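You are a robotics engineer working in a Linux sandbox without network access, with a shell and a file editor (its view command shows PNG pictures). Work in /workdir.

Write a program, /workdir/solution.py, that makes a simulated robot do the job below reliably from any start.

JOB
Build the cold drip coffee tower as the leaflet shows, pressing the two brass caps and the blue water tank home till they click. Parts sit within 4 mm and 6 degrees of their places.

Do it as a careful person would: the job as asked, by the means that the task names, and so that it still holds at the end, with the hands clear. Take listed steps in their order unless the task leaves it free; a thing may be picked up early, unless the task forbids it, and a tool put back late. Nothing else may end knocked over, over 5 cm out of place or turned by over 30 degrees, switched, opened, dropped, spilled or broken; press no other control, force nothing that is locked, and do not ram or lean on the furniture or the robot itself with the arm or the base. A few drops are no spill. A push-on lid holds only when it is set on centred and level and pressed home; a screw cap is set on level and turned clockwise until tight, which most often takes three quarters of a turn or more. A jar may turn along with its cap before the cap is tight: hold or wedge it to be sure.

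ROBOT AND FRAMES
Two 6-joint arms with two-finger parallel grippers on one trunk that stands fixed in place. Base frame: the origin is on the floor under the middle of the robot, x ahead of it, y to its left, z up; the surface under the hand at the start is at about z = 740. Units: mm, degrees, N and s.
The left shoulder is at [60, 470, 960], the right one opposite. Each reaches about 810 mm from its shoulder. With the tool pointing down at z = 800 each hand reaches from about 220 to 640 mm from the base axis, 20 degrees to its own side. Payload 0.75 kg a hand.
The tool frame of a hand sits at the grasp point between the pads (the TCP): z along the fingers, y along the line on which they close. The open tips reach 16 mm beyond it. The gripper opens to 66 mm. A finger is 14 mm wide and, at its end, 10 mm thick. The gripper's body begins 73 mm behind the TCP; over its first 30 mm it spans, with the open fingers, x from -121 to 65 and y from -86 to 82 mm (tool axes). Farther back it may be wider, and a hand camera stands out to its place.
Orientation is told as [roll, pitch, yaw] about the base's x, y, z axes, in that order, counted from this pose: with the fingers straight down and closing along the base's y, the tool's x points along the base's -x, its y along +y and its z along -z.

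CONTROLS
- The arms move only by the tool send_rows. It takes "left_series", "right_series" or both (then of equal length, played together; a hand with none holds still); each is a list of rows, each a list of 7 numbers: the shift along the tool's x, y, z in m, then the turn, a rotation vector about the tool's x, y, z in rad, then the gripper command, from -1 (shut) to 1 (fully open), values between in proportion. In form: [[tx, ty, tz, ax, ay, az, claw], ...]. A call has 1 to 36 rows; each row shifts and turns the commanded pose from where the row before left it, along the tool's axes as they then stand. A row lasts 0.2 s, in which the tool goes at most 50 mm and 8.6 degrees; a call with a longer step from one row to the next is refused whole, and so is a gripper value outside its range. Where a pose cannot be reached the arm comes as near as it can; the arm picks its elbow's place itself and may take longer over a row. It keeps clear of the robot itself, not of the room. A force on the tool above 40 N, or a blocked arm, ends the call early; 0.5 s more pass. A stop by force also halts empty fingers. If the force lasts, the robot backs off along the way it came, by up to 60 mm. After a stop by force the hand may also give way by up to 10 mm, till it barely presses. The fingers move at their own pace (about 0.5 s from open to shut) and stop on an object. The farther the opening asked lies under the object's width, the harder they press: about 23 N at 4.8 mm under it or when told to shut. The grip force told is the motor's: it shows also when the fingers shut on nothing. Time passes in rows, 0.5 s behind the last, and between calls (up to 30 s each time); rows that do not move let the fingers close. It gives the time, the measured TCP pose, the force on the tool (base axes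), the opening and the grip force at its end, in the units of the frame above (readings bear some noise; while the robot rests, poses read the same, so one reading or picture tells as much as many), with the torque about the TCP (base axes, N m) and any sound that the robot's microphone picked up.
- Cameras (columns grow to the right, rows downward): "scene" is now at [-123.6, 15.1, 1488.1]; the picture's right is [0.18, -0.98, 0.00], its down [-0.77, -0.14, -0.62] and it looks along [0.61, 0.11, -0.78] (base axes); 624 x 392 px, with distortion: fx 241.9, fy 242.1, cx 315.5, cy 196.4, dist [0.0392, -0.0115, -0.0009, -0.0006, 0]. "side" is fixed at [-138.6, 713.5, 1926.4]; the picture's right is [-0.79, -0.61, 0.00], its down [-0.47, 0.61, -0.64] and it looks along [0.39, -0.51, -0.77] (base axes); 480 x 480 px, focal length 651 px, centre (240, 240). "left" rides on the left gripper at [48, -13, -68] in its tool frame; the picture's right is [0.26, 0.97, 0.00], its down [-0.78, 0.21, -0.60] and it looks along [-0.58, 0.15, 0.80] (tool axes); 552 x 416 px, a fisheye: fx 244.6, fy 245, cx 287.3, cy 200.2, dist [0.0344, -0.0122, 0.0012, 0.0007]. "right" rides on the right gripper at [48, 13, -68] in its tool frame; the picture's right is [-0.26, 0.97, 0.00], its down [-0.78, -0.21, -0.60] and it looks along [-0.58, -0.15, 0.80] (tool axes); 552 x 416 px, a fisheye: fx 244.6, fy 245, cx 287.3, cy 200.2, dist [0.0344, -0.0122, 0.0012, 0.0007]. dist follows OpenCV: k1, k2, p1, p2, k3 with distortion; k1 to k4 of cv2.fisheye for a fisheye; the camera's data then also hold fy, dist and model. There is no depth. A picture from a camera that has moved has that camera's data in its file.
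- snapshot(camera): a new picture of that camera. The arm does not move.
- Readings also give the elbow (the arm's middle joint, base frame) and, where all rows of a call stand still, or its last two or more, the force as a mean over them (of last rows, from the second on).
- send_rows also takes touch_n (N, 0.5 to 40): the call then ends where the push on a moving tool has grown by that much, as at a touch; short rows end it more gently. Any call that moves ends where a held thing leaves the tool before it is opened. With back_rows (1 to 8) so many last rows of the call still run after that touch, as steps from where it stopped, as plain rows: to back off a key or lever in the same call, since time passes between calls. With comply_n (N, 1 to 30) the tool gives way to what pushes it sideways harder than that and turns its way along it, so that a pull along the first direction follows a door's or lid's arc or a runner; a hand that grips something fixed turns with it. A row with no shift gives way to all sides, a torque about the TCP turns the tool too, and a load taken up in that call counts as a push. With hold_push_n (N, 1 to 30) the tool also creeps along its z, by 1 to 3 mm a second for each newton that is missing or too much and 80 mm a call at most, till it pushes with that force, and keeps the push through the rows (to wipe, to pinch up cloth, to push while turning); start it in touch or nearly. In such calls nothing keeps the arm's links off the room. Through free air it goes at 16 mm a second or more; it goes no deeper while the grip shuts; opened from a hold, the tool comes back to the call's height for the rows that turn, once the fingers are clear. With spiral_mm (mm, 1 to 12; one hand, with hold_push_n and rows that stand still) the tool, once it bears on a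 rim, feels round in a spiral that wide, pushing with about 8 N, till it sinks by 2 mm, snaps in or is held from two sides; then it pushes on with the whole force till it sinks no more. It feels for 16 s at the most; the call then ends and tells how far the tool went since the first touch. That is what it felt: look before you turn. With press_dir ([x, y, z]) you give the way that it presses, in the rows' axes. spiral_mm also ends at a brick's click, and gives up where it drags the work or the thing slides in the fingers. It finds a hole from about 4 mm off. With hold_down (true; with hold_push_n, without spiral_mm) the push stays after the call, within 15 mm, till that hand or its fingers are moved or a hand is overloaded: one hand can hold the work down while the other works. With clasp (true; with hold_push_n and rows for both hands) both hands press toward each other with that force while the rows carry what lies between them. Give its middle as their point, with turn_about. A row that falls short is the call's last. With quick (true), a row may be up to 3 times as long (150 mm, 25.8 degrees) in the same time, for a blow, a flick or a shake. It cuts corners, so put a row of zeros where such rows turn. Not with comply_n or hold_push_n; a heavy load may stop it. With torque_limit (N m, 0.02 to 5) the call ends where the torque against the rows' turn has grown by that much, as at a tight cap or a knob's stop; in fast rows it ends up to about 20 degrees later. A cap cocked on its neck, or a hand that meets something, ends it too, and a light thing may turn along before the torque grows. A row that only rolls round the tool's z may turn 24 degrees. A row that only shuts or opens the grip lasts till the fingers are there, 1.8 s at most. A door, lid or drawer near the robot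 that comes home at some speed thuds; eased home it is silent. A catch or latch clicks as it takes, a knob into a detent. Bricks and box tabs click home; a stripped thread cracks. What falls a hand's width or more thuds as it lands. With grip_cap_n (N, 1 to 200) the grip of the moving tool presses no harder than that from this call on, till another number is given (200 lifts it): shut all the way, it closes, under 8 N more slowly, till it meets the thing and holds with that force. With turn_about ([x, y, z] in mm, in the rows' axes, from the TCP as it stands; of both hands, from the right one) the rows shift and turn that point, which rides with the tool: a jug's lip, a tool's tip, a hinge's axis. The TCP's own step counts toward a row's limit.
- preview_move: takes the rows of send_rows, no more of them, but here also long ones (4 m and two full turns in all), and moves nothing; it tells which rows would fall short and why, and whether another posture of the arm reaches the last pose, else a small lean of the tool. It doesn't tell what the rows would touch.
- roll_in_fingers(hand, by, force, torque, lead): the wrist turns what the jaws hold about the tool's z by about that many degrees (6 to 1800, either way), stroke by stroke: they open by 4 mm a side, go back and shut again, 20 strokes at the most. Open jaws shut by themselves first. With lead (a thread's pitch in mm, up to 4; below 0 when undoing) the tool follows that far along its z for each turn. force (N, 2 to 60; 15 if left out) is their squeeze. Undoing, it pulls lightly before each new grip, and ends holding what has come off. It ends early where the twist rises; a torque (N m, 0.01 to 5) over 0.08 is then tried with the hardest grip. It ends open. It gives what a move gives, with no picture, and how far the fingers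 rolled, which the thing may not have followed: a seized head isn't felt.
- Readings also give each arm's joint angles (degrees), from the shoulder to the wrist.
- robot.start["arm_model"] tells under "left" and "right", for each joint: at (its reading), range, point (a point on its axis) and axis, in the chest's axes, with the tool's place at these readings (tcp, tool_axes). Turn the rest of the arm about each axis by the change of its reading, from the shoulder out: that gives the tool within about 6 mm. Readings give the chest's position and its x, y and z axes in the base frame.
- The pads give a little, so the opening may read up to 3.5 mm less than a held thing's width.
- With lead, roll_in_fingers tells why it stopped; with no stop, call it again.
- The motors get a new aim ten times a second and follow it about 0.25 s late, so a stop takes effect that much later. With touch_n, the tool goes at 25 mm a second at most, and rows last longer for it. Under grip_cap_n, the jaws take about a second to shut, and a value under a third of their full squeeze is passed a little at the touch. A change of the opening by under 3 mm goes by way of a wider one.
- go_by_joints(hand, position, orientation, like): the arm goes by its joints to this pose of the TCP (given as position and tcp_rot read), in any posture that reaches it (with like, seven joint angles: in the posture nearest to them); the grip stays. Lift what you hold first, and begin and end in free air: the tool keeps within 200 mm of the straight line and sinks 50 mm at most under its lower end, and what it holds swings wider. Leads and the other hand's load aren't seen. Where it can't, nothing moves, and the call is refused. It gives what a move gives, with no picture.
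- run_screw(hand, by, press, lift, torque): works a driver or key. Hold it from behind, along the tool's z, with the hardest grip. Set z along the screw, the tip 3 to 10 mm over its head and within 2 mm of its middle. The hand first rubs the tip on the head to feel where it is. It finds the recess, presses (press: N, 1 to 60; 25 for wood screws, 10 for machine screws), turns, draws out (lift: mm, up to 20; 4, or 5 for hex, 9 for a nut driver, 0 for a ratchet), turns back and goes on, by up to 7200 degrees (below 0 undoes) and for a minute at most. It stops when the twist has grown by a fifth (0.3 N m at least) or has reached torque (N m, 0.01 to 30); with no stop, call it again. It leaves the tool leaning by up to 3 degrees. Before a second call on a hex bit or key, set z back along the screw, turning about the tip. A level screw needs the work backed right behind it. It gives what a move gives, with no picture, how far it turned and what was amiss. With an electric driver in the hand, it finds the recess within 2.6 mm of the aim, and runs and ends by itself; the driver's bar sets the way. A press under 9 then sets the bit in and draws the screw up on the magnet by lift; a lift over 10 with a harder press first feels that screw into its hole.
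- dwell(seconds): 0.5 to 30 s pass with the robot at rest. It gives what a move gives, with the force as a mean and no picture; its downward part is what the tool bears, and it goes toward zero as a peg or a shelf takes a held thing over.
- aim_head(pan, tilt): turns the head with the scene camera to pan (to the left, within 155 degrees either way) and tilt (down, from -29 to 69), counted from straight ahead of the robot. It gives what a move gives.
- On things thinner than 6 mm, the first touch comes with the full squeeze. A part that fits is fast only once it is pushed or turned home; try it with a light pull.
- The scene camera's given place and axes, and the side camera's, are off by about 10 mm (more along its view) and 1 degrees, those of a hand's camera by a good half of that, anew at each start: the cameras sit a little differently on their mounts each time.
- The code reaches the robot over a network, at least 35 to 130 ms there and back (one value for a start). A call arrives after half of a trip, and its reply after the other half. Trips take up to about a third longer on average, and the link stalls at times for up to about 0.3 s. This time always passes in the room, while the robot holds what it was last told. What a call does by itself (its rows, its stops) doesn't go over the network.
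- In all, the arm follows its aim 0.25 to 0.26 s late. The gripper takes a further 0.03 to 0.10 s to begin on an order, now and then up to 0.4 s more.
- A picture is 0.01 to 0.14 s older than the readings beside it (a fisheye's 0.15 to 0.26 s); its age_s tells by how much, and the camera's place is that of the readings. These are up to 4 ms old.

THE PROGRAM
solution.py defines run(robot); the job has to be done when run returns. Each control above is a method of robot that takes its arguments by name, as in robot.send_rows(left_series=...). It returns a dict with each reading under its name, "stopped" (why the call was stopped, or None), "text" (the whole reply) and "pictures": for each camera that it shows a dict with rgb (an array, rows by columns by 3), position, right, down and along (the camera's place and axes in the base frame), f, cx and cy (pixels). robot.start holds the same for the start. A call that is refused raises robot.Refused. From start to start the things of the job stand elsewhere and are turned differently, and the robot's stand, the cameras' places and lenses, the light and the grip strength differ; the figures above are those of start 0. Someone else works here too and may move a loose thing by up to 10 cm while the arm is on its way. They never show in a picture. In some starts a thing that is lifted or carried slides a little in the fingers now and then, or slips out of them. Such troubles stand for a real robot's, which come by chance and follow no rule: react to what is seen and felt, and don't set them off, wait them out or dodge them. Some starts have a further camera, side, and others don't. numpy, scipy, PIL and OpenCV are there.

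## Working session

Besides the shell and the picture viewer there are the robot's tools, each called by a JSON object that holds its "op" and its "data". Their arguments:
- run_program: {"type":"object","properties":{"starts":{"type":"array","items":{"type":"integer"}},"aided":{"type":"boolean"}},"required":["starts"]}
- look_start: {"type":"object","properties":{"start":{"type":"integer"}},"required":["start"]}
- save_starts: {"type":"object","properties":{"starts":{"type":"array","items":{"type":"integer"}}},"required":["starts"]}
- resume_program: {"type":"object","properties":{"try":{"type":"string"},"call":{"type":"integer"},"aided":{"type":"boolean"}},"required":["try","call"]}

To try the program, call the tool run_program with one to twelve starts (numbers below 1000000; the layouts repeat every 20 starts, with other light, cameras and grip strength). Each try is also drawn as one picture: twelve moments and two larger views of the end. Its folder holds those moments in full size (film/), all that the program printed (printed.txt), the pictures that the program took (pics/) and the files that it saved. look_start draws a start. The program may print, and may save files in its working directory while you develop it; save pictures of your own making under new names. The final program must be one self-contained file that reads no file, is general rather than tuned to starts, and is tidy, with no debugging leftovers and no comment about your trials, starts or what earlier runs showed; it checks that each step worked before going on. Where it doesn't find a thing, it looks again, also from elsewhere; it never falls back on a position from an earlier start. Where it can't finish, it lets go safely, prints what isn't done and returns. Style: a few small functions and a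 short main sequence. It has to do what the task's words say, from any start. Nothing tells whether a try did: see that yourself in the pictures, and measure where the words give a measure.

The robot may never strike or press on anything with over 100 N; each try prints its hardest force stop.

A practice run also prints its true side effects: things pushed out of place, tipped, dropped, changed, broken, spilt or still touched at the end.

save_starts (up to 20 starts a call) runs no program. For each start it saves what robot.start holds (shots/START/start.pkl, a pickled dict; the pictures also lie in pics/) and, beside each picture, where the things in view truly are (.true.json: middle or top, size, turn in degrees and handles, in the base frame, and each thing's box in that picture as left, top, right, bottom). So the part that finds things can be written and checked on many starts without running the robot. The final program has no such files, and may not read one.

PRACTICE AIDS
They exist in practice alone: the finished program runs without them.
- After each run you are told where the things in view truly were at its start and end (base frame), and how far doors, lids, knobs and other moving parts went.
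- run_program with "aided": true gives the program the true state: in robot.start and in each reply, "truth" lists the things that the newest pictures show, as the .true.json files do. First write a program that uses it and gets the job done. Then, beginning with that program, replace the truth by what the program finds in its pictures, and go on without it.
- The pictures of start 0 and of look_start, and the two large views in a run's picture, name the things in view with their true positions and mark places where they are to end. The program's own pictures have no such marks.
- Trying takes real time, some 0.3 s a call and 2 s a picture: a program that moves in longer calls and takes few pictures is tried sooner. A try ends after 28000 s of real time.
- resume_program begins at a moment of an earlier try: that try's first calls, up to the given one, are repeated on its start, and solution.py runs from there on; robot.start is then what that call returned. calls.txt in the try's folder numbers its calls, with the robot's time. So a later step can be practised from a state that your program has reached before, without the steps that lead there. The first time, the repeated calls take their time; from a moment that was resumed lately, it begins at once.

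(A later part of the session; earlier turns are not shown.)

```bash
cd /workdir; cat src/30_plan.py src/40_bench.py
```

```text
# ---------------------------------------------------------------- planning

def gaps(points, obstacles, most=40):
    """How far each set of points (sets, points, 3) stays from the table, the robot's platform, the walls and the obstacles."""
    x, y, z = np.ascontiguousarray(np.moveaxis(points, -1, 0), np.float32)
    mounts = np.maximum(np.sqrt((x - 60) ** 2 + (abs(y) - 470) ** 2) - 90, z - 1020)
    gap = np.minimum(np.minimum(mounts, np.maximum(x - 172, z - 840)).min(1), most)
    low, high = (np.array([end(values, 1) for values in (x, y, z)]).T for end in (np.min, np.max))
    gap = np.min([gap, low[:, 2] - TABLE, 890 - high[:, 0], 610 - high[:, 1], 610 + low[:, 1]], 0)
    for shape, pose in obstacles:
        corners = np.float32(apply(pose, shape.corners))
        least, greatest = corners.min(0) - most, corners.max(0) + most
        near = np.flatnonzero(((low < greatest) & (high > least)).all(1) & (gap > -5))
        sets, which = np.nonzero(np.all([(values[near] > a) & (values[near] < b) for values, a, b in zip((x, y, z), least, greatest)], 0))
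        if len(sets):
            own = apply(np.float32(inverse(pose)), points[near[sets], which])
            np.minimum.at(gap, near[sets], np.min([hull.heights(own).max(0) for hull in shape.hulls], 0).astype(gap.dtype))
    return gap


def hand_points(opening):
    return HAND_SKIN + np.outer(HAND_SPREAD * opening, [0, 1, 0])


def room_for(kind):
    """The opening that passes round a thing."""
    return min(kind.width + (8 if kind is FILTER else 22), OPEN)


def strain(q):
    """How awkward joint angles are: outstretched, near a limit or the wrist's singular point, or twisted."""
    spare = np.minimum((q - LOWEST) / DEG - [4, 4, 3, 4, 3, 4], (HIGHEST - q) / DEG - [4, 0.8, 4, 4, 4, 4])
    near = np.maximum(1 - spare / [16, 10, 24, 16, 16, 16], 0)
    cost = 5 * (near ** 2).sum(-1) + (q[..., 3] / (90 * DEG)) ** 2 + (q[..., 5] / (150 * DEG)) ** 2
    return np.where((spare > 0).all(-1), cost, np.inf)


def grips(kind, headroom):
    """The ways to hold a kind so high above the table, as hand poses in its own axes, and a cost for each."""
    tilts = np.arange(-kind.tilts[1], kind.tilts[1] + 1, 3 if kind.round else 7)
    tilts, leans = np.array(list(product(tilts, [0] if kind.round else [-16, -8, 0, 8, 16]))).T
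    depths = min(kind.depth, headroom - 2.5) + kind.width / 2 * np.abs(np.sin(leans * DEG))
    poses = shift(0, 0, kind.pinch) @ turn(0, leans * DEG) @ turn(1, -tilts * DEG) @ TOOL_DOWN @ shift(-2, 0, depths - 16)
    return poses, ((tilts - 15) / 40) ** 2 + (leans / 10) ** 2


def spins(kind):
    return turn(2, np.arange(0, 360, 10 if kind.round else 180) * DEG)


def raised(kind, hand):
    """The hand lifted till its open fingers are clear of the thing, or the held thing is clear of its place."""
    return shift(0, 0, max(min(kind.height - kind.pinch, 20) + kind.depth, kind.entry) + 18) @ hand


def visit_costs(arm, kind, hands, obstacles):
    """What it costs to take or leave a thing with the hand at each pose: infinite where it can't be done."""
    stations = np.stack([hands, raised(kind, hands)], -3)
    q = arm.solve(stations)
    costs = strain(q - arm.offset).mean(-1) + (np.ptp(q[..., 3], axis=-1) / (20 * DEG)) ** 2
    costs = np.where(np.isnan(costs), np.inf, costs)
    able = np.isfinite(costs)
    if able.any():
        poses, points = np.float32(stations[able].reshape(-1, 4, 4)), np.float32(hand_points(room_for(kind)))
        tips, rest = (gaps(apply(poses, points[some]), obstacles, 20) for some in (points[:, 2] > -20, points[:, 2] <= -20))
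        gap = np.minimum(tips + 4, rest).reshape(-1, 2).min(1)
        costs[able] += np.where(gap > 4, (np.maximum(20 - gap, 0) / 7) ** 2, np.inf)
    return costs


@dataclass
class Spot:
    """A place on the bare table."""
    place: np.ndarray
    supports, drop = (), 0

    def pose(self):
        return self.place


@dataclass
class Carry:
    """A way to take a thing somewhere: the arm, its hand's pose in the thing's axes, and the thing's goal."""
    cost: float
    arm: Arm = None
    grip: np.ndarray = None
    goal: Spot = None


def carry_costs(arm, kind, pose, holds, obstacles):
    """The least cost of each hold at a pose of the thing, and the turn about its axis that gives it."""
    hands = pose @ spins(kind) @ holds[:, None]
    costs = visit_costs(arm, kind, hands, obstacles)
    if lean_of(pose) > 20 * DEG:
        costs += (hands[..., 2, 1] / 0.1) ** 2
    return costs.min(1), spins(kind)[costs.argmin(1)]


def plan_carry(arms, kind, start, goal, obstacles):
    """The cheapest way for one of the arms to carry a thing from a pose to a goal."""
    end, best = shift(0, 0, goal.drop) @ goal.pose(), Carry(np.inf)
    holds, costs = grips(kind, min(apply(pose, [0, 0, kind.pinch])[2] for pose in (start, end)) - TABLE)
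    for arm in arms:
        taking, spin = carry_costs(arm, kind, start, holds, obstacles)
        able = np.flatnonzero(costs + taking < best.cost)
        if len(able):
            total = (costs + taking)[able] + carry_costs(arm, kind, end, holds[able], obstacles)[0]
            if total.min() < best.cost:
                best = Carry(total.min(), arm, (spin @ holds)[able[total.argmin()]], goal)
    return best


def free_spots(arms, kind, table, obstacles):
    """A few spots on the table with room for a kind, those that both arms reach best first."""
    places = np.array(list(product(range(300, 600, 15), range(-240, 241, 15), [TABLE + 108])), float)
    ring = [(r * np.cos(a), r * np.sin(a), 0) for r in np.linspace(10, 55 if kind.round else 100, 4) for a in np.arange(16) * np.pi / 8]
    free = gaps(places[:, None] + ring, [(shape, shift(0, 0, 100) @ pose) for shape, pose in obstacles])
    far = np.max([norm(places[:, :2] - arm.shoulder[:2], axis=1) for arm in arms], 0)
    merit, spots = np.where((free > 0) & within(table, places, 55 if kind.round else 100), np.minimum(free, 25) * 3 - far, -np.inf), []
    while len(spots) < 5 and np.isfinite(merit.max()):
        place = places[merit.argmax()]
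        merit[norm(places - place, axis=1) < 70] = -np.inf
        spots += [Spot(shift(place[0], place[1], TABLE) @ turn(2, yaw * DEG)) for yaw in ([0] if kind.round else [0, 45, 90, 135])]
    return spots


def plan_relay(arms, kind, start, goal, table, obstacles):
    """The first of two carries that take a thing to its goal by way of a free spot on the table."""
    best = Carry(np.inf)
    for spot in free_spots(arms, kind, table, obstacles):
        first = plan_carry(arms, kind, start, spot, obstacles)
        if first.cost < best.cost:
            first.cost += plan_carry(arms, kind, spot.pose(), goal, obstacles).cost
            best = min(best, first, key=lambda carry: carry.cost)
    return best


def plan_view(arm, points, span, obstacles, screens, eyes):
    """A pose of the hand from which its camera sees the points from about a span away, and from another side than eyes."""
    middle = points.mean(0)
    turns, dips, spans = np.array(list(product(np.arange(-180, 180, 12) * DEG, np.radians([8, 20, 35, 50, 65]), (130, 160, 200, 250, 320, 400)))).T
    hands = (shift(*middle) @ turn(2, turns) @ turn(1, dips) @ shift(-spans, 0, 0) @ turn(1, -68 * DEG) @ TOOL_DOWN
             @ shift(*-arm.camera.local[:3, 3]))
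    costs = strain(arm.solve(hands) - arm.offset) + np.abs(spans - span) / 60 + (dips / (30 * DEG)) ** 2
    for eye in eyes:
        costs += 6 * np.cos(turns - np.arctan2(*(middle - eye)[1::-1])) ** 2
    able = np.flatnonzero(np.isfinite(costs))
    gap = gaps(body_points(arm, arm.solve(hands[able]), np.zeros((0, 3))), obstacles)
    costs[able] += np.where(gap > 18, (40 - gap) / 5, np.inf)
    for k in np.flatnonzero(np.isfinite(costs)):
        eye = (hands[k] @ arm.camera.local)[:3, 3]
        costs[k] += 12 * np.any([hidden(apply(inverse(pose), points), apply(inverse(pose), eye), shape, 0)
                                 for shape, pose in screens], 0).mean()
    if not np.isfinite(costs.min()):
        raise Trouble("there is no place to look from")
    return hands[costs.argmin()]


def body_points(arm, path, load):
    """Points on the hand, its load and the forearm, for each set of joint angles."""
    _, elbow, _, tool = arm.frames(path)
    return np.float32(np.concatenate([apply(tool, np.vstack([hand_points(arm.grip), load])), apply(elbow, FOREARM_SKIN)], 1))


def paced(arm, stops, step):
    """Joint angles through the stops, so that the hand goes about a step at a time, and gently at the ends."""
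    fine = np.vstack([np.linspace(a, b, 20) for a, b in zip(stops, stops[1:])])
    lengths = np.maximum(norm(np.diff(arm.tool(fine)[:, :3, 3], axis=0), axis=1), 280 * np.abs(np.diff(fine, axis=0)).max(1))
    along = np.r_[0, np.cumsum(lengths)]
    share = np.linspace(0, 1, int(1.3 * along[-1] / step) + 3)[1:]
    share -= 0.45 * np.sin(2 * np.pi * share) / (2 * np.pi)
    return np.array([np.interp(share * along[-1], along, angles) for angles in fine.T]).T


def plan_route(arm, goal, load, obstacles):
    """Joint angles that bring the hand and its load to a pose, well clear of everything."""
    ends = np.array([arm.hand.pose(), goal])
    first, last = arm.q, arm.solve(goal)
    if np.isnan(last).any():
        raise Trouble("the place is out of reach")
    least = min(gaps(body_points(arm, np.array([first, last]), load), obstacles).min() - 3, 10)
    best = (np.inf, None)
    for attempt in range(200):
        inward = (arm.shoulder - ends[:, :3, 3]) * [1, 1, 0]
        moves = (RANDOM.uniform(0, 1, (2, 1)) * UP + RANDOM.uniform(-0.1, 0.7, (2, 1)) * inward / norm(inward, axis=1, keepdims=True)
                 + RANDOM.normal(0, 0.1, (2, 3))) * min(30 * attempt, 250)
        stops = np.array([first, *arm.solve(shift(*moves.T) @ ends), last]) if attempt else np.array([first, last])
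        stops = stops[~np.isnan(stops).any(1)]
        path = paced(arm, stops, 20)
        gap = gaps(body_points(arm, path, load), obstacles)
        crowding = np.sum((np.maximum(35 - gap, 0) / 10) ** 2)
        if gap.min() > least and len(path) / 3 + crowding < best[0]:
            best = (len(path) / 3 + crowding, stops)
        if best[1] is not None and (attempt > 25 or gap.min() > 35):
            return paced(arm, best[1], 32)
    raise Trouble("there is no clear way")
# ---------------------------------------------------------------- the robot and what it knows

# Poses of the left hand that show its half of the table (x, y, z, tilt and turn in degrees); the right hand mirrors them.
LOOKOUTS = np.array([(430, 60, 970, 0, -45), (300, 130, 970, -15, -35), (320, 130, 950, 45, -60), (450, 250, 970, -10, -25),
                     (540, 90, 970, 25, -35), (560, 300, 980, 15, -15), (480, 440, 970, 5, 0), (320, 400, 970, -15, -10)])


class Thing(Node):
    def __init__(self, belief, kind):
        super().__init__(belief)
        self.kind, self.placed, self.lost = kind, False, False

    def lay(self, pose):
        """Takes the thing to lie loose at about this pose."""
        self.put(None, pose)
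        self.waver(2.5)
        self.lost = False

    def leeway(self, mm):
        """The root of a covariance for the ways the thing can move: between the fingertips, in the tower or on the table."""
        pose, spin = self.pose(), 0 if self.kind.round else 0.4
        if self.parent and not isinstance(self.parent, Thing):
            about, moves = self.parent.pose() @ shift(2, 0, 16 - self.kind.depth), spread((1, 0.25, 1), (0.3, 1.2, 0.3))
        elif self.parent or lean_of(pose) > 3 * DEG or pose[2, 3] > TABLE + 18:
            about, moves = pose @ shift(*self.kind.middle), spread(1, (1.2, 1.2, spin))
        else:
            about, moves = shift(*pose[:3, 3]), spread((1, 1, 0.1), (0.05, 0.05, spin))
        return adjoint(inverse(pose) @ about) * moves * mm

    def waver(self, mm):
        self.belief.fade(self.slot, 1, self.leeway(mm))

    def grasp(self, arm):
        """The fingers have shut on the thing, which centres it between them."""
        self.put(arm.hand, self.pose())
        self.local = shift(0, -apply(self.local, [0, 0, self.kind.pinch])[1], 0) @ self.local
        self.waver(1.5)

    def rest(self, parent, pose, mm):
        """Takes the thing to stand within about so far of a pose, in the tower or (with no parent) on the table."""
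        self.put(parent, pose)
        self.shake(mm)

    def shake(self, mm):
        self.loosen(mm * spread((1, 1, 0.6), (0.6, 0.6, 0 if self.kind.round else 0.4)))


class Bench:
    def __init__(self, robot):
        self.link, self.belief, self.things, self.base = Link(robot), Belief(), [], None
        self.arms = self.link.arms = [Arm(self.link, name, self.belief) for name in ("left", "right")]
        self.table = SPOTS[0, 0, :2], SPOTS[-1, -1, :2]
        for arm in self.arms:
            self.measure(arm, arm.hand, fingers(arm.opening), [], reach=20)
            arm.anchor()

    def other(self, arm):
        return self.arms[arm is self.arms[0]]

    def held(self, arm):
        return [thing for thing in self.things if thing.parent is arm.hand]

    def obstacles(self, *without):
        return [(thing.kind.shape, thing.pose()) for thing in self.things if thing not in without and not thing.lost]

    def screens(self, thing):
        """The things that may hide a thing."""
        return self.obstacles(thing, *(other for other in self.things if other.kind.clear))

    def measure(self, arm, node, shape, screens, leeway=None, guess=None, reach=15):
        """Seeks a shape in the arm's last picture, where it is expected or else within a leeway, and corrects the belief."""
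        pose, back = node.pose(), inverse(arm.camera.pose())
        slopes = adjoint(inverse(pose)) @ (node.slopes() - arm.camera.slopes())
        cov, screens = slopes @ self.belief.cov @ slopes.T, [(screen, back @ place) for screen, place in screens]
        fit = track(arm.picture, shape, back @ pose, cov, screens, None if guess is None else back @ guess, reach)
        if leeway is not None and fit.support < 0.8:
            wide = track(arm.picture, shape, back @ pose, cov + leeway @ leeway.T, screens, reach=50)
            if wide.support > max(fit.support + 0.1, 0.48) and wide.evidence > 1.2 * fit.evidence + 5:
                self.belief.fade(node.slot, 1, leeway)
                fit = wide
        if fit.good:
            self.belief.fuse(slopes, fit.information, fit.pull)
        return fit

    def look(self, arm, focus=None):
        """Takes a picture and measures all things near the camera. Returns the fit of the focus, which may have moved."""
        arm.picture, fits = Picture(self.link.call("snapshot", camera=arm.name)["pictures"][arm.name]), {}
        others = arm.jaws() + self.other(arm).body()
        for thing in sorted(self.things, key=lambda thing: thing is focus):
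            to = (inverse(arm.camera.pose()) @ thing.pose())[:3, 3]
            if norm(to) < 450 and to[2] > 0 and not thing.lost and thing.kind not in FIXTURES:
                leeway = thing.leeway(8) if thing is focus and thing.parent in (None, arm.hand) else None
                fits[thing] = self.measure(arm, thing, thing.kind.shape, others + self.screens(thing), leeway)
        return fits.get(focus, Fit())

    def travel(self, arm, pose, onward=None):
        held = self.held(arm)
        load = np.vstack([np.zeros((0, 3))] + [apply(t.local, hull.skin(10)) for t in held for hull in t.kind.shape.hulls])
        path = plan_route(arm, pose, load, self.obstacles(*held) + self.other(arm).body())
        if onward is None:
            arm.follow(path)
        else:
            arm.poise(pose, onward, path[:-1])

    def park(self, arm):
        home = shift(*arm.shoulder) @ shift(260, 0, 90) @ TOOL_DOWN
        if norm((home - arm.hand.pose())[:3, 3]) > 40:
            self.travel(arm, home)

    def watch(self, arm, thing, pose, span, eyes, busy=()):
        """Brings the arm's camera to where it would see the thing at a pose, clear of the busy shapes."""
        points = apply(pose, np.vstack([hull.skin(15) for hull in thing.kind.shape.hulls]))
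        arm.grip, obstacles = OPEN, self.obstacles() + self.other(arm).body() + list(busy)
        self.travel(arm, plan_view(arm, points, span, obstacles, self.other(arm).body() + self.screens(thing), eyes))

    def tour(self, arm, scatter):
        """Takes the arm round those of its lookouts that it can get to, and yields after a look from each."""
        side, arm.grip = 1 if arm.name == "left" else -1, OPEN
        self.park(self.other(arm))
        for x, y, z, tilt, yaw in LOOKOUTS + scatter * RANDOM.uniform(-1, 1, LOOKOUTS.shape) * [40, 40, 0, 10, 25]:
            with suppress(Trouble):
                self.travel(arm, shift(x, side * y, z) @ turn(2, side * yaw * DEG) @ turn(1, -tilt * DEG) @ TOOL_DOWN)
                self.look(arm)
                yield

    def view(self, arm):
        return View(arm.picture, arm.camera.pose(), arm.jaws() + self.other(arm).body() + self.obstacles())

    def calibrate(self, arm):
        """Finds the tower's base with an arm whose errors are not yet known."""
        base = self.base
        base.lost = True
        for scatter in (0, 1, 1):
            for _ in self.tour(arm, scatter):
                view = View(arm.picture, arm.camera.pose(), arm.jaws())
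                rough = view.back @ find(BASE, [view], self.table, [])[0]
                jaws = [(shape, view.back @ pose) for shape, pose in arm.jaws()]
                fit = track(arm.picture, BASE.shape, rough, np.diag(spread(10, 4) ** 2), jaws, reach=20)
                if fit.support < 0.7 or fit.count < 200:
                    continue
                pose = arm.camera.pose() @ fit.pose
                if arm is self.arms[0]:
                    base.put(None, shift(*pose[:2, 3], TABLE) @ turn(2, yaw_of(pose)))
                    base.loosen(spread((30, 30, 0.2), (0.05, 0.05, 8)))
                guess = max(pose @ spins(BASE), key=lambda pose: pose[:3, 0] @ base.pose()[:3, 0])
                base.lost = not self.measure(arm, base, BASE.shape, arm.jaws(), guess=guess, reach=3).good
                if not base.lost:
                    return
        raise Trouble("the base is nowhere to be seen")

    def survey(self):
        """Calibrates both arms on the base and finds all the other things."""
        self.base, shots = Thing(self.belief, BASE), []
        self.base.placed, self.things = True, [self.base]
        for arm in self.arms:
            self.calibrate(arm)
            shots += [(self.view(arm), self.base.pose()) for _ in self.tour(arm, 0)]
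        for view, base in shots:
            view.back = view.back @ base @ inverse(self.base.pose())
        views, doubtful = [view for view, _ in shots], []
        self.table = table_top(views)
        for kind in PARTS:
            pose, edges = find(kind, views, self.table, self.obstacles())
            thing = Thing(self.belief, kind)
            thing.lay(pose)
            self.things.append(thing)
            thing.lost = edges < kind.faint
            if edges < 1.3 * kind.faint or lean_of(pose) > 0:
                doubtful.append(thing)
            for view in views if not thing.lost else ():
                view.cover(kind.shape, pose)
        for thing in doubtful:
            if thing.kind not in FIXTURES:
                self.search(thing)

    def close_views(self, thing, span):
        """Views, from several sides, of where a thing is thought to be."""
        views, eyes = [], []
        near, far = sorted(self.arms, key=lambda arm: norm(arm.shoulder - thing.pose()[:3, 3]))
        for arm in (near, near, far):
            with suppress(Trouble):
                self.park(self.other(arm))
                self.watch(arm, thing, thing.pose(), span, eyes)
                self.look(arm)
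                views.append(self.view(arm))
                eyes.append(arm.camera.pose()[:3, 3])
        return views

    def search(self, thing):
        """Finds a thing anew: near where it was, else all over the table, and makes sure of it from close by."""
        kind, thing.lost, views, toured = thing.kind, True, [], False
        for _ in range(6):
            before = apply(thing.pose(), kind.middle)
            views += self.close_views(thing, 250)
            pose, edges = find(kind, views, self.table, self.obstacles())
            if edges < kind.faint:
                views += [self.view(arm) for arm in self.arms for _ in self.tour(arm, toured)]
                toured, (pose, edges) = True, find(kind, views, self.table, self.obstacles())
            elif norm(apply(pose, kind.middle) - before) < 50:
                return thing.lay(pose)
            thing.put(None, pose)
        raise Trouble(f"the {kind.name} is nowhere to be seen")
```

```bash
cd /workdir; cat dev/h.py dev/rp.py dev/ev.sh dev/dt.sh dev/ed.py; ls dev runs | head -150
```

```text
"dev harness: runs main.run with logging only (truth, if there, is used for the log alone)"
import os; os.environ['OPENBLAS_NUM_THREADS']='1'
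import sys,pickle,time,re,traceback,cProfile,resource; sys.path[:0]=['/workdir/dev','/workdir']
import main
from main import *
np.set_printoptions(precision=1,suppress=True,linewidth=220)
KINDS={k.name:k for k in [BASE]+PARTS}
def kname(n):
    w=n.split()
    if w[1]=='tower' and w[0] in('dark','pale'): return w[0]+' '+w[2]
    return 'filter' if 'filter' in n else w[-1]
PROFILE=False
class G: ev=[]; depth=0; pics=[]; npk=0; n=0; truth=[]; looks=[]; known={}; f=None; bench=None; t=0
def log(s,ev=False):
    if G.f is None: G.f=open('detail.txt','w')
    s=re.sub(r'\[ +','[',re.sub(r' +',' ',s)).replace(' ]',']'); G.f.write(('* ' if ev else '')+f'c{G.n} {s}\n'); G.f.flush()
main.print=lambda s:log('PRINT '+s,True)
class Rec:
    def __init__(s,robot): s.robot=robot; s.start=robot.start; s.Refused=robot.Refused
    def __getattr__(s,n):
        f=getattr(s.robot,n)
        def g(**kw):
            r=f(**kw); G.n+=1; G.t=r['text'].split('t: ')[1].split()[0] if 't: ' in r['text'] else G.t
            if n=='snapshot': keep_pic(r['pictures'][kw['camera']])
            if n=='snapshot': G.truth=r.get('truth',[]); watch_truth()
            for l in r['text'].split('\n'):
                if not re.match(r'(t:|hardest press|stops so far|left_|right_|chest|head pan|taken|(left|right) joints allow)',l): log('TEXT '+l[:150],'snap' not in l)
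            return r
        return g
def watch_truth():
    held=[t.kind.name for t in (G.bench.things if G.bench else []) if t.parent and not isinstance(t.parent,Thing)]
    for t in G.truth:
        k=kname(t['name']); L=G.known.setdefault(k,[]); c=np.array(t['centre']); d=[norm(c-p) for p in L]
        if len(L)<(2 if 'post' in k or k=='cap' else 1) and min(d,default=99)>8: L.append(c); continue
        i=int(np.argmin(d))
        if d[i]>4 and k not in held and k!=getattr(G,'just',None): log(f'MOVED {k} {L[i]} -> {c} tilt {t["tilt"]}',True)
        if d[i]>4 and len(L)>1 and k in held:
            h=[x for x in G.bench.things if x.kind.name==k and x.parent and not isinstance(x.parent,Thing)]; i=getattr(G,'hi',i) if getattr(G,'hk',None) is h[0] else i; G.hi,G.hk=i,h[0]
        L[i]=c
    G.just=held[0] if held else None
def true_of(th):
    c=apply(th.pose(),[0,0,th.kind.height/2]); T=[t for t in G.truth if kname(t['name'])==th.kind.name]
    return min(T,key=lambda t:norm(t['centre']-c)) if T else None
def vs(th):
    t=true_of(th)
    return f" e{apply(th.pose(),[0,0,th.kind.height/2])-t['centre']} lean {lean_of(th.pose())/DEG:.1f}/{t['tilt']} foot {t['foot_top_z'][0]-740:.0f}" if t else ''
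_look=Bench.look
def look(b,arm,focus=None):
    G.bench=b; before=arm.camera.pose(); p0=focus.pose() if focus else None; G.sup={}; fit=_look(b,arm,focus); d=untwist(inverse(before)@arm.camera.pose())
    fr=sys._getframe(1)
    while fr.f_code.co_name in('g','sight','make_sure','<listcomp>'): fr=fr.f_back
    S=fr.f_locals.get('self'); S=S if isinstance(S,Setting) else None; s=f'L{len(G.looks)} {fr.f_code.co_name} {arm.name[0]} j{norm(d[:3]):.1f}/{norm(d[3:])/DEG:.1f}'; ev=False
    if focus:
        u=untwist(inverse(p0)@focus.pose()); s+=f' {focus.kind.name} {fit.support:.2f}/{fit.count} d{norm(u[:3]):.1f}/{norm(u[3:5])/DEG:.1f}'+vs(focus); ev=norm(u[:3])>9
        if S: s+=f' off {S.off()[:3,3]} mis {S.misfit():.1f}'
        elif 'carry' in fr.f_locals: u=untwist(inverse(arm.hand.pose())@focus.pose()@fr.f_locals['carry'].grip); s+=f' rel {u[:3]} {u[3:]/DEG}'
        s+=f' op {arm.opening} F{np.round(arm.force)}' if arm.opening<64 else ''
    else: s+=' '+' '.join(f'{t.kind.name[0]}{t.kind.name[-3:]}:{f.support:.2f}' for t,f in G.sup.items() if f.count>20)
    log(s,ev)
    G.looks.append(dict(h=arm.name,n=G.n,cam=arm.camera.pose(),hand=arm.hand.pose(),opening=arm.opening,truth=G.truth,fn=fr.f_code.co_name,q=arm.q,read=arm.read,ways=arm.ways.copy(),command=arm.command.copy(),force=arm.force,
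        focus=b.things.index(focus) if focus else None,things=[(t.kind.name,t.pose(),G.sup[t].support if t in G.sup else None,t.parent is arm.hand,t.placed,t.lost) for t in b.things]))
    return fit
Bench.look=look
_measure=Bench.measure
def measure(b,arm,node,*a,**k):
    fit=_measure(b,arm,node,*a,**k)
    if isinstance(node,Thing) and hasattr(G,'sup'): G.sup[node]=fit
    return fit
Bench.measure=measure
def wrapf(owner,name,before=None,after=None):
    f=getattr(owner,name)
    def g(*a,**k):
        if before: before(*a)
        r=f(*a,**k)
        if after: after(r,*a)
        return r
    setattr(owner,name,g)
def tilt_of(P): return np.arccos(-P[2,2])/DEG
wrapf(main,'fit_part',lambda b,k,s:log(f'== {k.name} t{G.t} cpu{time.process_time():.0f}'))
wrapf(main,'take',lambda b,t,c:log(f'take {t.kind.name} {c.arm.name} cost {c.cost:.1f} {"RELAY" if isinstance(c.goal,Spot) else ""} at {t.pose()[:3,3]} lean {lean_of(t.pose())/DEG:.0f} hand tilt {tilt_of(t.pose()@c.grip):.0f}/{tilt_of(c.grip):.0f}'))
wrapf(main,'find',None,lambda r,k,v,*a:log(f'find {k.name} {r[1]:.2f} {apply(r[0],k.middle)} tilt {lean_of(r[0])/DEG:.0f} views {len(v)}'))
wrapf(Bench,'search',lambda b,t:log(f'search {t.kind.name}'),lambda r,b,t:log(f'found {t.kind.name}'+vs(t),True))
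wrapf(main,'leave',lambda b:log('leave '+', '.join(f'{a.name} {a.offset/DEG}' for a in b.arms)))
def keep_pic(p,flush=False):
    if p is not None: G.pics.append(dict({k:v for k,v in p.items() if k!='rgb'},jpg=cv2.imencode('.jpg',np.ascontiguousarray(p['rgb'][...,::-1]),[cv2.IMWRITE_JPEG_QUALITY,95,cv2.IMWRITE_JPEG_SAMPLING_FACTOR,cv2.IMWRITE_JPEG_SAMPLING_FACTOR_444])[1]))
    if len(G.pics)==100 or flush: pickle.dump(G.pics,open(f'shots{G.npk}.pkl','wb')); G.npk+=1; G.pics=[]
def idx(n): return None if n is None else n.parent.name if isinstance(n.parent,Arm) else n.slot.start//6
def event(owner,name,args):
    f=getattr(owner,name)
    def g(s,*a,**k):
        if not G.depth: G.ev.append((name,)+args(s,*a,**k))
        G.depth+=1
        try: return f(s,*a,**k)
        finally: G.depth-=1
    setattr(owner,name,g)
event(Arm,'note',lambda s,r:(s.name,{k:v for k,v in r.items() if k.startswith(s.name+'_')},s.ways.copy(),getattr(s,'command',np.zeros(6)).copy(),s.grip))
event(Bench,'look',lambda s,arm,focus=None:(arm.name,idx(focus),len(G.looks),[(idx(t),t.kind.name,t.lost,t.placed) for t in s.things]))
event(Bench,'measure',lambda s,arm,node,*a,guess=None,**k:(arm.name,idx(node),None if guess is None else inverse(arm.camera.pose())@guess))
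for n in('waver','shake'): event(Thing,n,lambda s,mm:(idx(s),mm))
event(Thing,'grasp',lambda s,arm:(idx(s),arm.name))
event(Thing,'lay',lambda s,pose:(idx(s),pose,G.bench.base.pose()))
event(Thing,'rest',lambda s,parent,pose,mm:(idx(s),idx(parent),pose,mm,s.pose(),G.bench.base.pose()))
event(Thing,'put',lambda s,parent,pose:(idx(s),idx(parent),pose))
event(Thing,'loosen',lambda s,dev:(idx(s),dev))
def run(robot):
    t0=time.time(); cv2.setNumThreads(1); pr=cProfile.Profile()
    import ctypes
        for n in('scipy_openblas_set_num_threads64_','scipy_openblas_set_num_threads','openblas_set_num_threads'):
            if hasattr(ctypes.CDLL(l),n): getattr(ctypes.CDLL(l),n)(1)
    if PROFILE: pr.enable()
    try: main.run(Rec(robot))
    except Exception: log('CRASH '+traceback.format_exc()[-900:],True)
    log(f'END looks {len(G.looks)} t{G.t} wall {time.time()-t0:.0f} cpu {time.process_time():.0f} mem {resource.getrusage(0).ru_maxrss//1000}',True); PROFILE and pr.dump_stats('prof.out'); pickle.dump(G.looks,open('log.pkl','wb')); keep_pic(None,True)
    pickle.dump(dict(ev=G.ev,start=dict(robot.start,pictures={h:robot.start['pictures'][h] for h in('left','right')})),open('events.pkl','wb'))
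"passive replay of a run's events with the present estimator"
from lk import *
import time
def kname(n):
    w=n.split()
    if w[1]=='tower' and w[0] in('dark','pale'): return w[0]+' '+w[2]
    return 'filter' if 'filter' in n else w[-1]
def cam_of(d):
    c=shift(*d['position']); c[:3,:3]=Rotation.from_matrix(np.c_[d['right'],d['down'],d['along']]).as_matrix(); return c
class FakeLink:
    def __init__(s,start): s.start=start; s.arms=[]
    def call(s,c,**k): return dict(pictures={k.get('camera'):getattr(s,'pic',None)})
def err(th,truth):
    c=apply(th.pose(),[0,0,th.kind.height/2]); T=[t for t in truth if kname(t['name'])==th.kind.name]
    if not T: return None,None
    t=min(T,key=lambda t:norm(t['centre']-c)); return c-t['centre'],t
def replay(r,on_look,stop=None):
    E=pickle.load(open(rdir(r)+'/events.pkl','rb')); LL=looks(r); main.Link=lambda robot:FakeLink(E['start']); b=Bench(None); A={a.name:a for a in b.arms}; T={}
    mount={h:inverse(A[h].tool(A[h].read))@cam_of(E['start']['pictures'][h]) for h in A}; old=int(r[:3])<=23
    def thing(i,k=None):
        if i in A: return A[i].hand
        if i is None: return None
        if i not in T: T[i]=Thing(b.belief,BASE if not T else PARTS[len(T)-1]); b.things.append(T[i]); b.base=b.things[0]
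        return T[i]
    for e in E['ev']:
        k=e[0]
        if k=='note': a=A[e[1]]; a.ways=e[3]; a.command=e[4]; a.grip=e[5]; a.note(e[2]); a.last=e[2]
        elif k=='look':
            _,h,f,n,st=e; a=A[h]; d=b.link.pic=data(r,n)
            if stop and n>=stop: break
            for i,_,lost,placed in st: t=thing(i); t.lost,t.placed=lost,placed
            if old:
                P=cam_of(d)@inverse(mount[h]); q=a.read.copy()
                for _ in range(2): J=a.jacobian(q); w=np.array([1/200]*3+[1]*3); q=q+np.linalg.solve((J*w[:,None]).T@(J*w[:,None])+1e-3*np.eye(6),(J*w[:,None]).T@(w*untwist(inverse(a.tool(q))@P)))
                P=a.tool(q)@TOOL_DOWN; a.note(dict(a.last,**{h+'_joint angles':np.insert(np.degrees(q*a.signs),2,0),h+'_position':P[:3,3],h+'_tcp_rot':Rotation.from_matrix(P[:3,:3]).as_euler('xyz',degrees=True)}))
            else:
                for x in LL[n]['notes']: A[x[1]].ways=x[3]; A[x[1]].note(x[2])
            before=(a.camera.pose(),thing(f).pose() if f else None); fit=b.look(a,thing(f)); on_look(b,a,thing(f),fit,LL[n],before)
        elif k=='measure':
            if e[3] is not None: a=A[e[1]]; b.measure(a,thing(e[2]),BASE.shape,a.jaws(),guess=a.camera.pose()@e[3],reach=3)
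        elif k in('waver','shake','loosen'): getattr(thing(e[1]),k)(e[2])
        elif k=='grasp': thing(e[1]).grasp(A[e[2]])
        elif k=='lay': thing(e[1]).lay(shift(*(b.base.pose()-e[3])[:2,3],0)@e[2])
        elif k=='put': thing(e[1]).put(thing(e[2]),e[3])
        elif k=='rest':
            _,i,p,pose,mm,was,base=e; t=thing(i)
            if mm>1: new=t.pose(); new[2,3]=pose[2,3]
            else:
                step=[s for s in STEPS if s[0] is t.kind and abs(s[3]-(inverse(base)@pose)[0,3])<30][0]; new=Site(b,*step).pose(); new=new@turn(2,0 if t.kind.round else np.pi*(new[:3,0]@pose[:3,0]<0))
            t.rest(thing(p),new,mm)
    return b
def stats(r,verbose=False,stop=None):
    rows=[]
    def on(b,a,f,fit,L,before):
        if f is None: return
        e,t=err(f,L['truth'])
        if e is None: return
        held=f.parent is not None and not isinstance(f.parent,Thing); own=f.parent is a.hand; ref=np.zeros(3)
        near=held and norm((f.pose()-b.base.pose())[:2,3])<80
        if near or f.parent is b.base:
            S=[x for x in b.things if x.placed and x is not f and x.kind is [s[2] for s in STEPS if s[0] is f.kind][0]]; S=sorted(S,key=lambda x:norm((x.pose()-f.pose())[:2,3]))[:1 if f.kind.round else 2]
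            es=[err(x,L['truth'])[0] for x in S]
            if es and all(x is not None for x in es): ref=np.mean(es,0)*[1,1,0]
            else: return
        j=untwist(inverse(before[0])@a.camera.pose())
        rows.append(dict(r=r,i=L['i'],kind=f.kind.name,mode='own' if own and near else 'watch' if near else 'check' if f.parent is b.base else 'held' if own else 'loose',e=e-ref,sup=fit.support,count=fit.count,lean=lean_of(f.pose())/DEG,tilt=t['tilt'],j=j,d=norm((f.pose()-before[1])[:3,3])))
        if verbose and verbose[0]<=L['i']<=verbose[1]: x=rows[-1]; print(x['i'],x['mode'],a.name[0],x['kind'],f"{fit.support:.2f}/{fit.count} e{x['e']} lean {x['lean']:.1f}/{t['tilt']} j{norm(j[:3]):.1f}/{norm(j[3:])/DEG:.1f} d{x['d']:.1f} foot {t['foot_top_z'][0]-740:.0f}")
    replay(r,on,stop); return rows
def report(rows):
    for m in('own','watch','check'):
        R=[x for x in rows if x['mode']==m]; e=np.array([x['e'] for x in R]); xy=norm(e[:,:2],axis=1)
        print(f"{m} n{len(R)} xy med {np.median(xy):.2f} p90 {np.percentile(xy,90):.2f} | z mean {np.median(e[:,2]):.2f} p90 {np.percentile(abs(e[:,2]),90):.2f} max {abs(e[:,2]).max():.1f} | sup {np.mean([x['sup'] for x in R]):.3f} bad {np.mean([x['sup']<.35 for x in R]):.2f} lean p90 {np.percentile([abs(x['lean']-x['tilt']) for x in R],90):.2f}")
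def runs_of(p): return [d.split('/')[-1] for q in p.split(',') for d in sorted(glob.glob(f'/workdir/runs/{q}*'))]
if __name__=='__main__':
    cv2.setNumThreads(1)
    if len(sys.argv)>2 and '=' not in sys.argv[2]: stats(sys.argv[1],(int(sys.argv[2]),int(sys.argv[3])),int(sys.argv[3])+1)
    else:
        for a in sys.argv[2:]: exec(a,main.__dict__)
        from multiprocessing import Pool
        rows=sum(Pool(2).map(stats,runs_of(sys.argv[1]),1),[]); report(rows); pickle.dump(rows,open('../v/rows.pkl','wb'))
#!/bin/bash
# ev.sh RUN [max lines per start]: events of each start
for d in /workdir/runs/$1*; do echo "## $(basename $d) relays $(grep -c RELAY $d/detail.txt)"; grep '^\*' $d/detail.txt | cut -c3-170 | awk -v n=${2:-12} '{a[NR]=$0} END{for(i=1;i<=NR;i++) if(i<=n-2||i>NR-2) print a[i]; else if(i==n-1) print "..."}'; done
#!/bin/bash
# dt.sh RUNDIR FROM TO : detail lines between two call numbers
awk -v a=$2 -v b=$3 '{s=$0; sub(/^\* /,"",s); split(s,w," "); n=substr(w[1],2)+0; if(n>=a&&n<=b) print s}' /workdir/runs/$1/detail.txt | cut -c1-${4:-170}
def sub(f,*pairs):
    f='/workdir/'+f; s=open(f).read()
    for a,b in pairs:
        assert a in s,(f,a)
        s=s.replace(a,b)
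    open(f,'w').write(s)
def between(f,a,b,new):
    f='/workdir/'+f; s=open(f).read(); i=s.index(a); j=s.index(b,i+1) if b else len(s)
    open(f,'w').write(s[:i]+new+s[j:])
dev:
__pycache__
aid.py
an1.py
c1.py
c2.py
cam.py
ctl.py
d1.py
d2.py
d3.py
d4.py
d5.py
d6.py
d7.py
dt.sh
ed.py
ev.sh
f1.py
f2.py
g1.py
g2.py
g3.py
g4.py
g5.py
g6.py
geo.py
grid.py
h.py
kin.py
lk.py
mont.py
mv.py
off.py
p1.py
p2.py
p3.py
p4.py
pf.sh
pl.sh
prof.py
q1.py
q2.py
q3.py
q4.py
rec.py
replay.py
rp.py
s_aid.py
s_h.py
s_photo.py
s_survey.py
see.py
sv.py
t1.py
t10.py
t11.py
t2.py
t3.py
t4.py
t5.py
t6.py
t7.py
t8.py
t9.py
unroll.py
vis.py
x1.py
zoom.py

runs:
003_start1
004_start1
005_start1
005_start21
005_start41
006_start18
006_start41
007_start1
007_start21
007_start41
008_start9
009_start41
010_start29
010_start9
011_start9
012_start13
012_start9
013_start13
013_start9
014_start1
015_start1
016_start1
016_start8
017_start41
017_start8
018_start1
018_start13
018_start2
018_start3
018_start8
019_start100
019_start104
019_start106
019_start109
019_start110
019_start114
019_start117
019_start118
020_start200
020_start204
020_start205
020_start207
020_start211
020_start212
021_start212
022_start200
022_start205
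022_start211
022_start212
023_start220
023_start221
023_start224
023_start226
023_start231
023_start232
023_start234
023_start238
```

```bash
cd /workdir; cat src/20_picture.py
```

```text
# ---------------------------------------------------------------- pictures

class Picture:
    """A hand camera's fisheye picture, with its edges. Pixels and directions in it are complex numbers."""

    def __init__(self, data):
        angles = np.linspace(0.01, 1.3, 40)
        radii, flat = angles * np.polyval([*data["dist"][::-1], 1], angles ** 2), np.tan(angles / 2)
        self.lens = np.float32(np.polyfit(flat ** 2, radii / flat, 4))
        self.f, self.fy, self.centre = float(data["f"]), float(data["fy"]), complex(data["cx"], data["cy"])
        self.rgb, self.grains = data["rgb"], {}

    @lru_cache(2)
    def tones(self):
        """Brightness and two colour contrasts, and the light that an edge's steepness is told against."""
        tones = cv2.GaussianBlur(np.float32(self.rgb), (0, 0), 0.7) @ np.float32([[0.33, 0.8, -0.4], [0.34, 0, 0.8], [0.33, -0.8, -0.4]])
        return tones, cv2.GaussianBlur(tones[..., 0], (0, 0), 2) + 25

    def grain(self, blur=0):
        """For each pixel, the normal of the edge there with its angle doubled, up to 127 long."""
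        if blur and blur not in self.grains:
            self.grains[blur] = np.int8(cv2.GaussianBlur(np.float32(self.grain()), (0, 0), blur).round())
        elif blur not in self.grains:
            tones, light = self.tones()
            doubled = (cv2.Sobel(tones, -1, 1, 0) + 1j * cv2.Sobel(tones, -1, 0, 1)) ** 2 @ np.complex64([1 / 64] * 3)
            self.grains[0] = np.int8(pairs(127 * doubled / (abs(doubled) + (0.02 * light) ** 2)).round())
        return self.grains[blur]

    def project(self, points):
        """Pixels for points in the camera's axes."""
        x, y, z = np.moveaxis(points, -1, 0)
        far = np.sqrt(x * x + y * y + z * z) + 1e-4
        scale = np.polyval(self.lens, np.minimum((far - z) / (far + z), 0.6)) / (far + z)
        return x * scale * self.f + 1j * (y * scale * self.fy) + self.centre

    def shows(self, pixels):
        height, width, _ = self.rgb.shape
        return (abs(pixels - self.centre) < 265) & (abs(pixels.real - width / 2) < width / 2 - 5) & (abs(pixels.imag - height / 2) < height / 2 - 5)

    def lines(self, points, ways):
        """Pixels for points on lines, and the lines' normals there."""
        pixels = self.project(points)
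        along = self.project(points + 0.2 * ways) - pixels
        return pixels, along * (1j / (abs(along) + 1e-9))

    def support(self, pixels, normals, blur=0):
        """From -1 to 1: whether an edge with such a normal passes each pixel."""
        grain, doubled = pick(self.grain(blur), pixels), normals * normals / 127
        return grain[..., 0] * doubled.real + grain[..., 1] * doubled.imag

    def nearest_edges(self, pixels, normals, reach):
        """How far along each normal the best edge lies, and how clear it is (0 to 1)."""
        (tones, light), offsets = self.tones(), np.arange(-reach - 2, reach + 2.1, 0.5)
        tones = sum(pick(tones, pixels[:, None] + (offsets + 1j * k) * normals[:, None], cv2.INTER_LINEAR) for k in (-1.2, 0, 1.2))
        steep = norm(tones[:, 4:] - tones[:, :-4], axis=-1) / 6 / pick(light, pixels)[:, None]
        before, at, after, offsets = steep[:, :-2], steep[:, 1:-1], steep[:, 2:], offsets[3:-3]
        peaks = at * ((at > before) & (at >= after))
        best = np.arange(len(pixels)), np.argmax(peaks / (peaks + 0.05) * np.exp(-0.8 * (offsets / reach) ** 2), 1)
        between = (before - after)[best] / np.minimum((before - 2 * at + after)[best], -1e-9)
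        return offsets[best[1]] + np.clip(between, -1, 1) / 4, peaks[best] ** 2 / (peaks[best] ** 2 + 0.015 ** 2)


def pairs(numbers):
    return np.ascontiguousarray(numbers, np.complex64)[..., None].view(np.float32)


def pick(image, pixels, how=cv2.INTER_NEAREST):
    values = cv2.remap(image, pairs(np.atleast_2d(pixels)), None, how, borderMode=cv2.BORDER_REPLICATE)
    return values.reshape(pixels.shape + image.shape[2:])


def hidden(points, eye, shape, grow):
    """Which points the shape hides from eye, all in its own axes."""
    rays, to, covered = points - eye, shape.balls[:, :3] - eye, np.zeros(len(points), bool)
    near = (to ** 2).sum(1) - np.maximum(rays @ to.T, 0) ** 2 / (rays ** 2).sum(1, keepdims=True) < (shape.balls[:, 3] + 3) ** 2
    for k in np.flatnonzero(near.any(0)):
        covered[near[:, k]] |= shape.hulls[k].hides(points[near[:, k]], eye, grow)
    return covered


def visible_outline(picture, shape, pose, screens):
    """The shape's outline, less what it and the screens hide. Poses are told from the camera."""
    eye = inverse(pose)[:3, 3]
    points, ways = shape.outline(eye, 3 * norm(shape.balls[:, :3] - eye, axis=1).mean() / picture.f)
    keep = picture.shows(picture.project(apply(pose, points))) & ~hidden(points, eye, shape, -0.2)
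    for screen, place in screens if keep.any() else ():
        back = inverse(place)
        keep[keep] = ~hidden(apply(back @ pose, points[keep]), back[:3, 3], screen, 1.0)
    return points[keep], ways[keep]


def pixel_slopes(picture, pose, points):
    """How the points' pixels move with each of the six twists of the pose."""
    moved = picture.project(apply(pose @ SMALL_TWISTS, points))
    return (moved[:6] - moved[6]).T / 1e-4


@dataclass
class Fit:
    """A shape's pose as fitted in a picture, how much of its outline bears it out, and what that tells."""
    pose: np.ndarray = None
    support: float = 0.0
    count: int = 0
    information: np.ndarray = None
    pull: np.ndarray = None

    @property
    def good(self):
        return self.support > 0.35 and self.count > 20

    @property
    def evidence(self):
        return (self.support - 0.2) * self.count


def roughly_align(picture, shape, pose, cov, screens, reach):
    """Tries many poses within cov, up to some pixels away. Returns the one best borne out by edges, and its outline."""
    while True:
        outline = visible_outline(picture, shape, pose, screens)
        if len(outline[0]) < 12:
            return pose, outline
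        some = RANDOM.permutation(len(outline[0]))[:160]
        points, ways = outline[0][some], outline[1][some]
        pixels, normals = picture.lines(apply(pose, points), ways @ pose[:3, :3].T)
        slopes = pixel_slopes(picture, pose, points)
        leash = (slopes.conj().T @ slopes).real / len(points) / reach ** 2
        near = cov @ inverse(np.eye(6) + leash @ cov)
        sizes, axes = np.linalg.eigh((near + near.T) / 2)
        root = axes * np.sqrt(np.maximum(sizes, 0))
        swings = np.sqrt(np.maximum(np.linalg.eigvalsh(root.T @ leash @ root), 0)) * reach
        if swings.max() < 0.6:
            return pose, outline
        blur = int(np.clip(round(swings.max() / 4), 0, 4))
        draws = np.float32(RANDOM.normal(size=(int(min(np.prod(1 + 2.5 * swings / (1 + blur)) * 8, 5000)), 6))) * 1.3
        draws[0] = 0
        scores = picture.support(np.complex64(pixels) + draws @ np.complex64(slopes @ root).T, np.complex64(normals), blur).mean(1)
        best = np.argmax(scores * np.exp(-0.01 * (draws ** 2).sum(1)))
        pose, reach = pose @ twist(root @ draws[best]), min(reach, swings.max()) / 2.5


def outline_bias(pose, points):
    """Covariance of the error that blur and an inexact shape leave in a fitted pose, however many points are used."""
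    middle = points.mean(0)
    ray, size = middle - inverse(pose)[:3, 3], norm(points - middle, axis=1).mean()
    blur = 0.1 + 0.001 * norm(ray)
    root = np.c_[adjoint(shift(*middle)) * spread(blur, 3 * blur / size / DEG), np.r_[ray * 2 * blur / size, 0, 0, 0]]
    return root @ root.T


def track(picture, shape, expected, cov, screens, guess=None, reach=12):
    """Fits a shape's outline to the picture's edges, near a pose that is expected with covariance cov."""
    pose, (points, ways) = roughly_align(picture, shape, expected if guess is None else guess, cov, screens, reach)
    if len(points) < 12:
        return Fit(pose)
    for band in (3, 2.5, 2, 1.5):
        pixels, normals = picture.lines(apply(pose, points), ways @ pose[:3, :3].T)
        offsets, clarity = picture.nearest_edges(pixels, normals, band)
        slopes = (pixel_slopes(picture, pose, points) * normals.conj()[:, None]).real
        step = untwist(inverse(expected) @ pose)
        offsets = offsets + slopes @ step
        variance = 0.4 ** 2 + (0.25 * picture.f / norm(apply(pose, points), axis=1)) ** 2
        for _ in range(4):
            weights = clarity / (1 + ((offsets - slopes @ step) / (0.4 * band)) ** 2)
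            trust = weights / variance / (1 + weights.sum() / 30)
            information, pull = slopes.T @ (trust[:, None] * slopes), slopes.T @ (trust * offsets)
            step = cov @ np.linalg.solve(np.eye(6) + information @ cov, pull)
        pose = expected @ twist(step)
    pixels, normals = picture.lines(apply(pose, points), ways @ pose[:3, :3].T)
    discount = inverse(np.eye(6) + information @ outline_bias(pose, points))
    return Fit(pose, picture.support(pixels, normals).mean(), len(points), discount @ information, discount @ pull)
```

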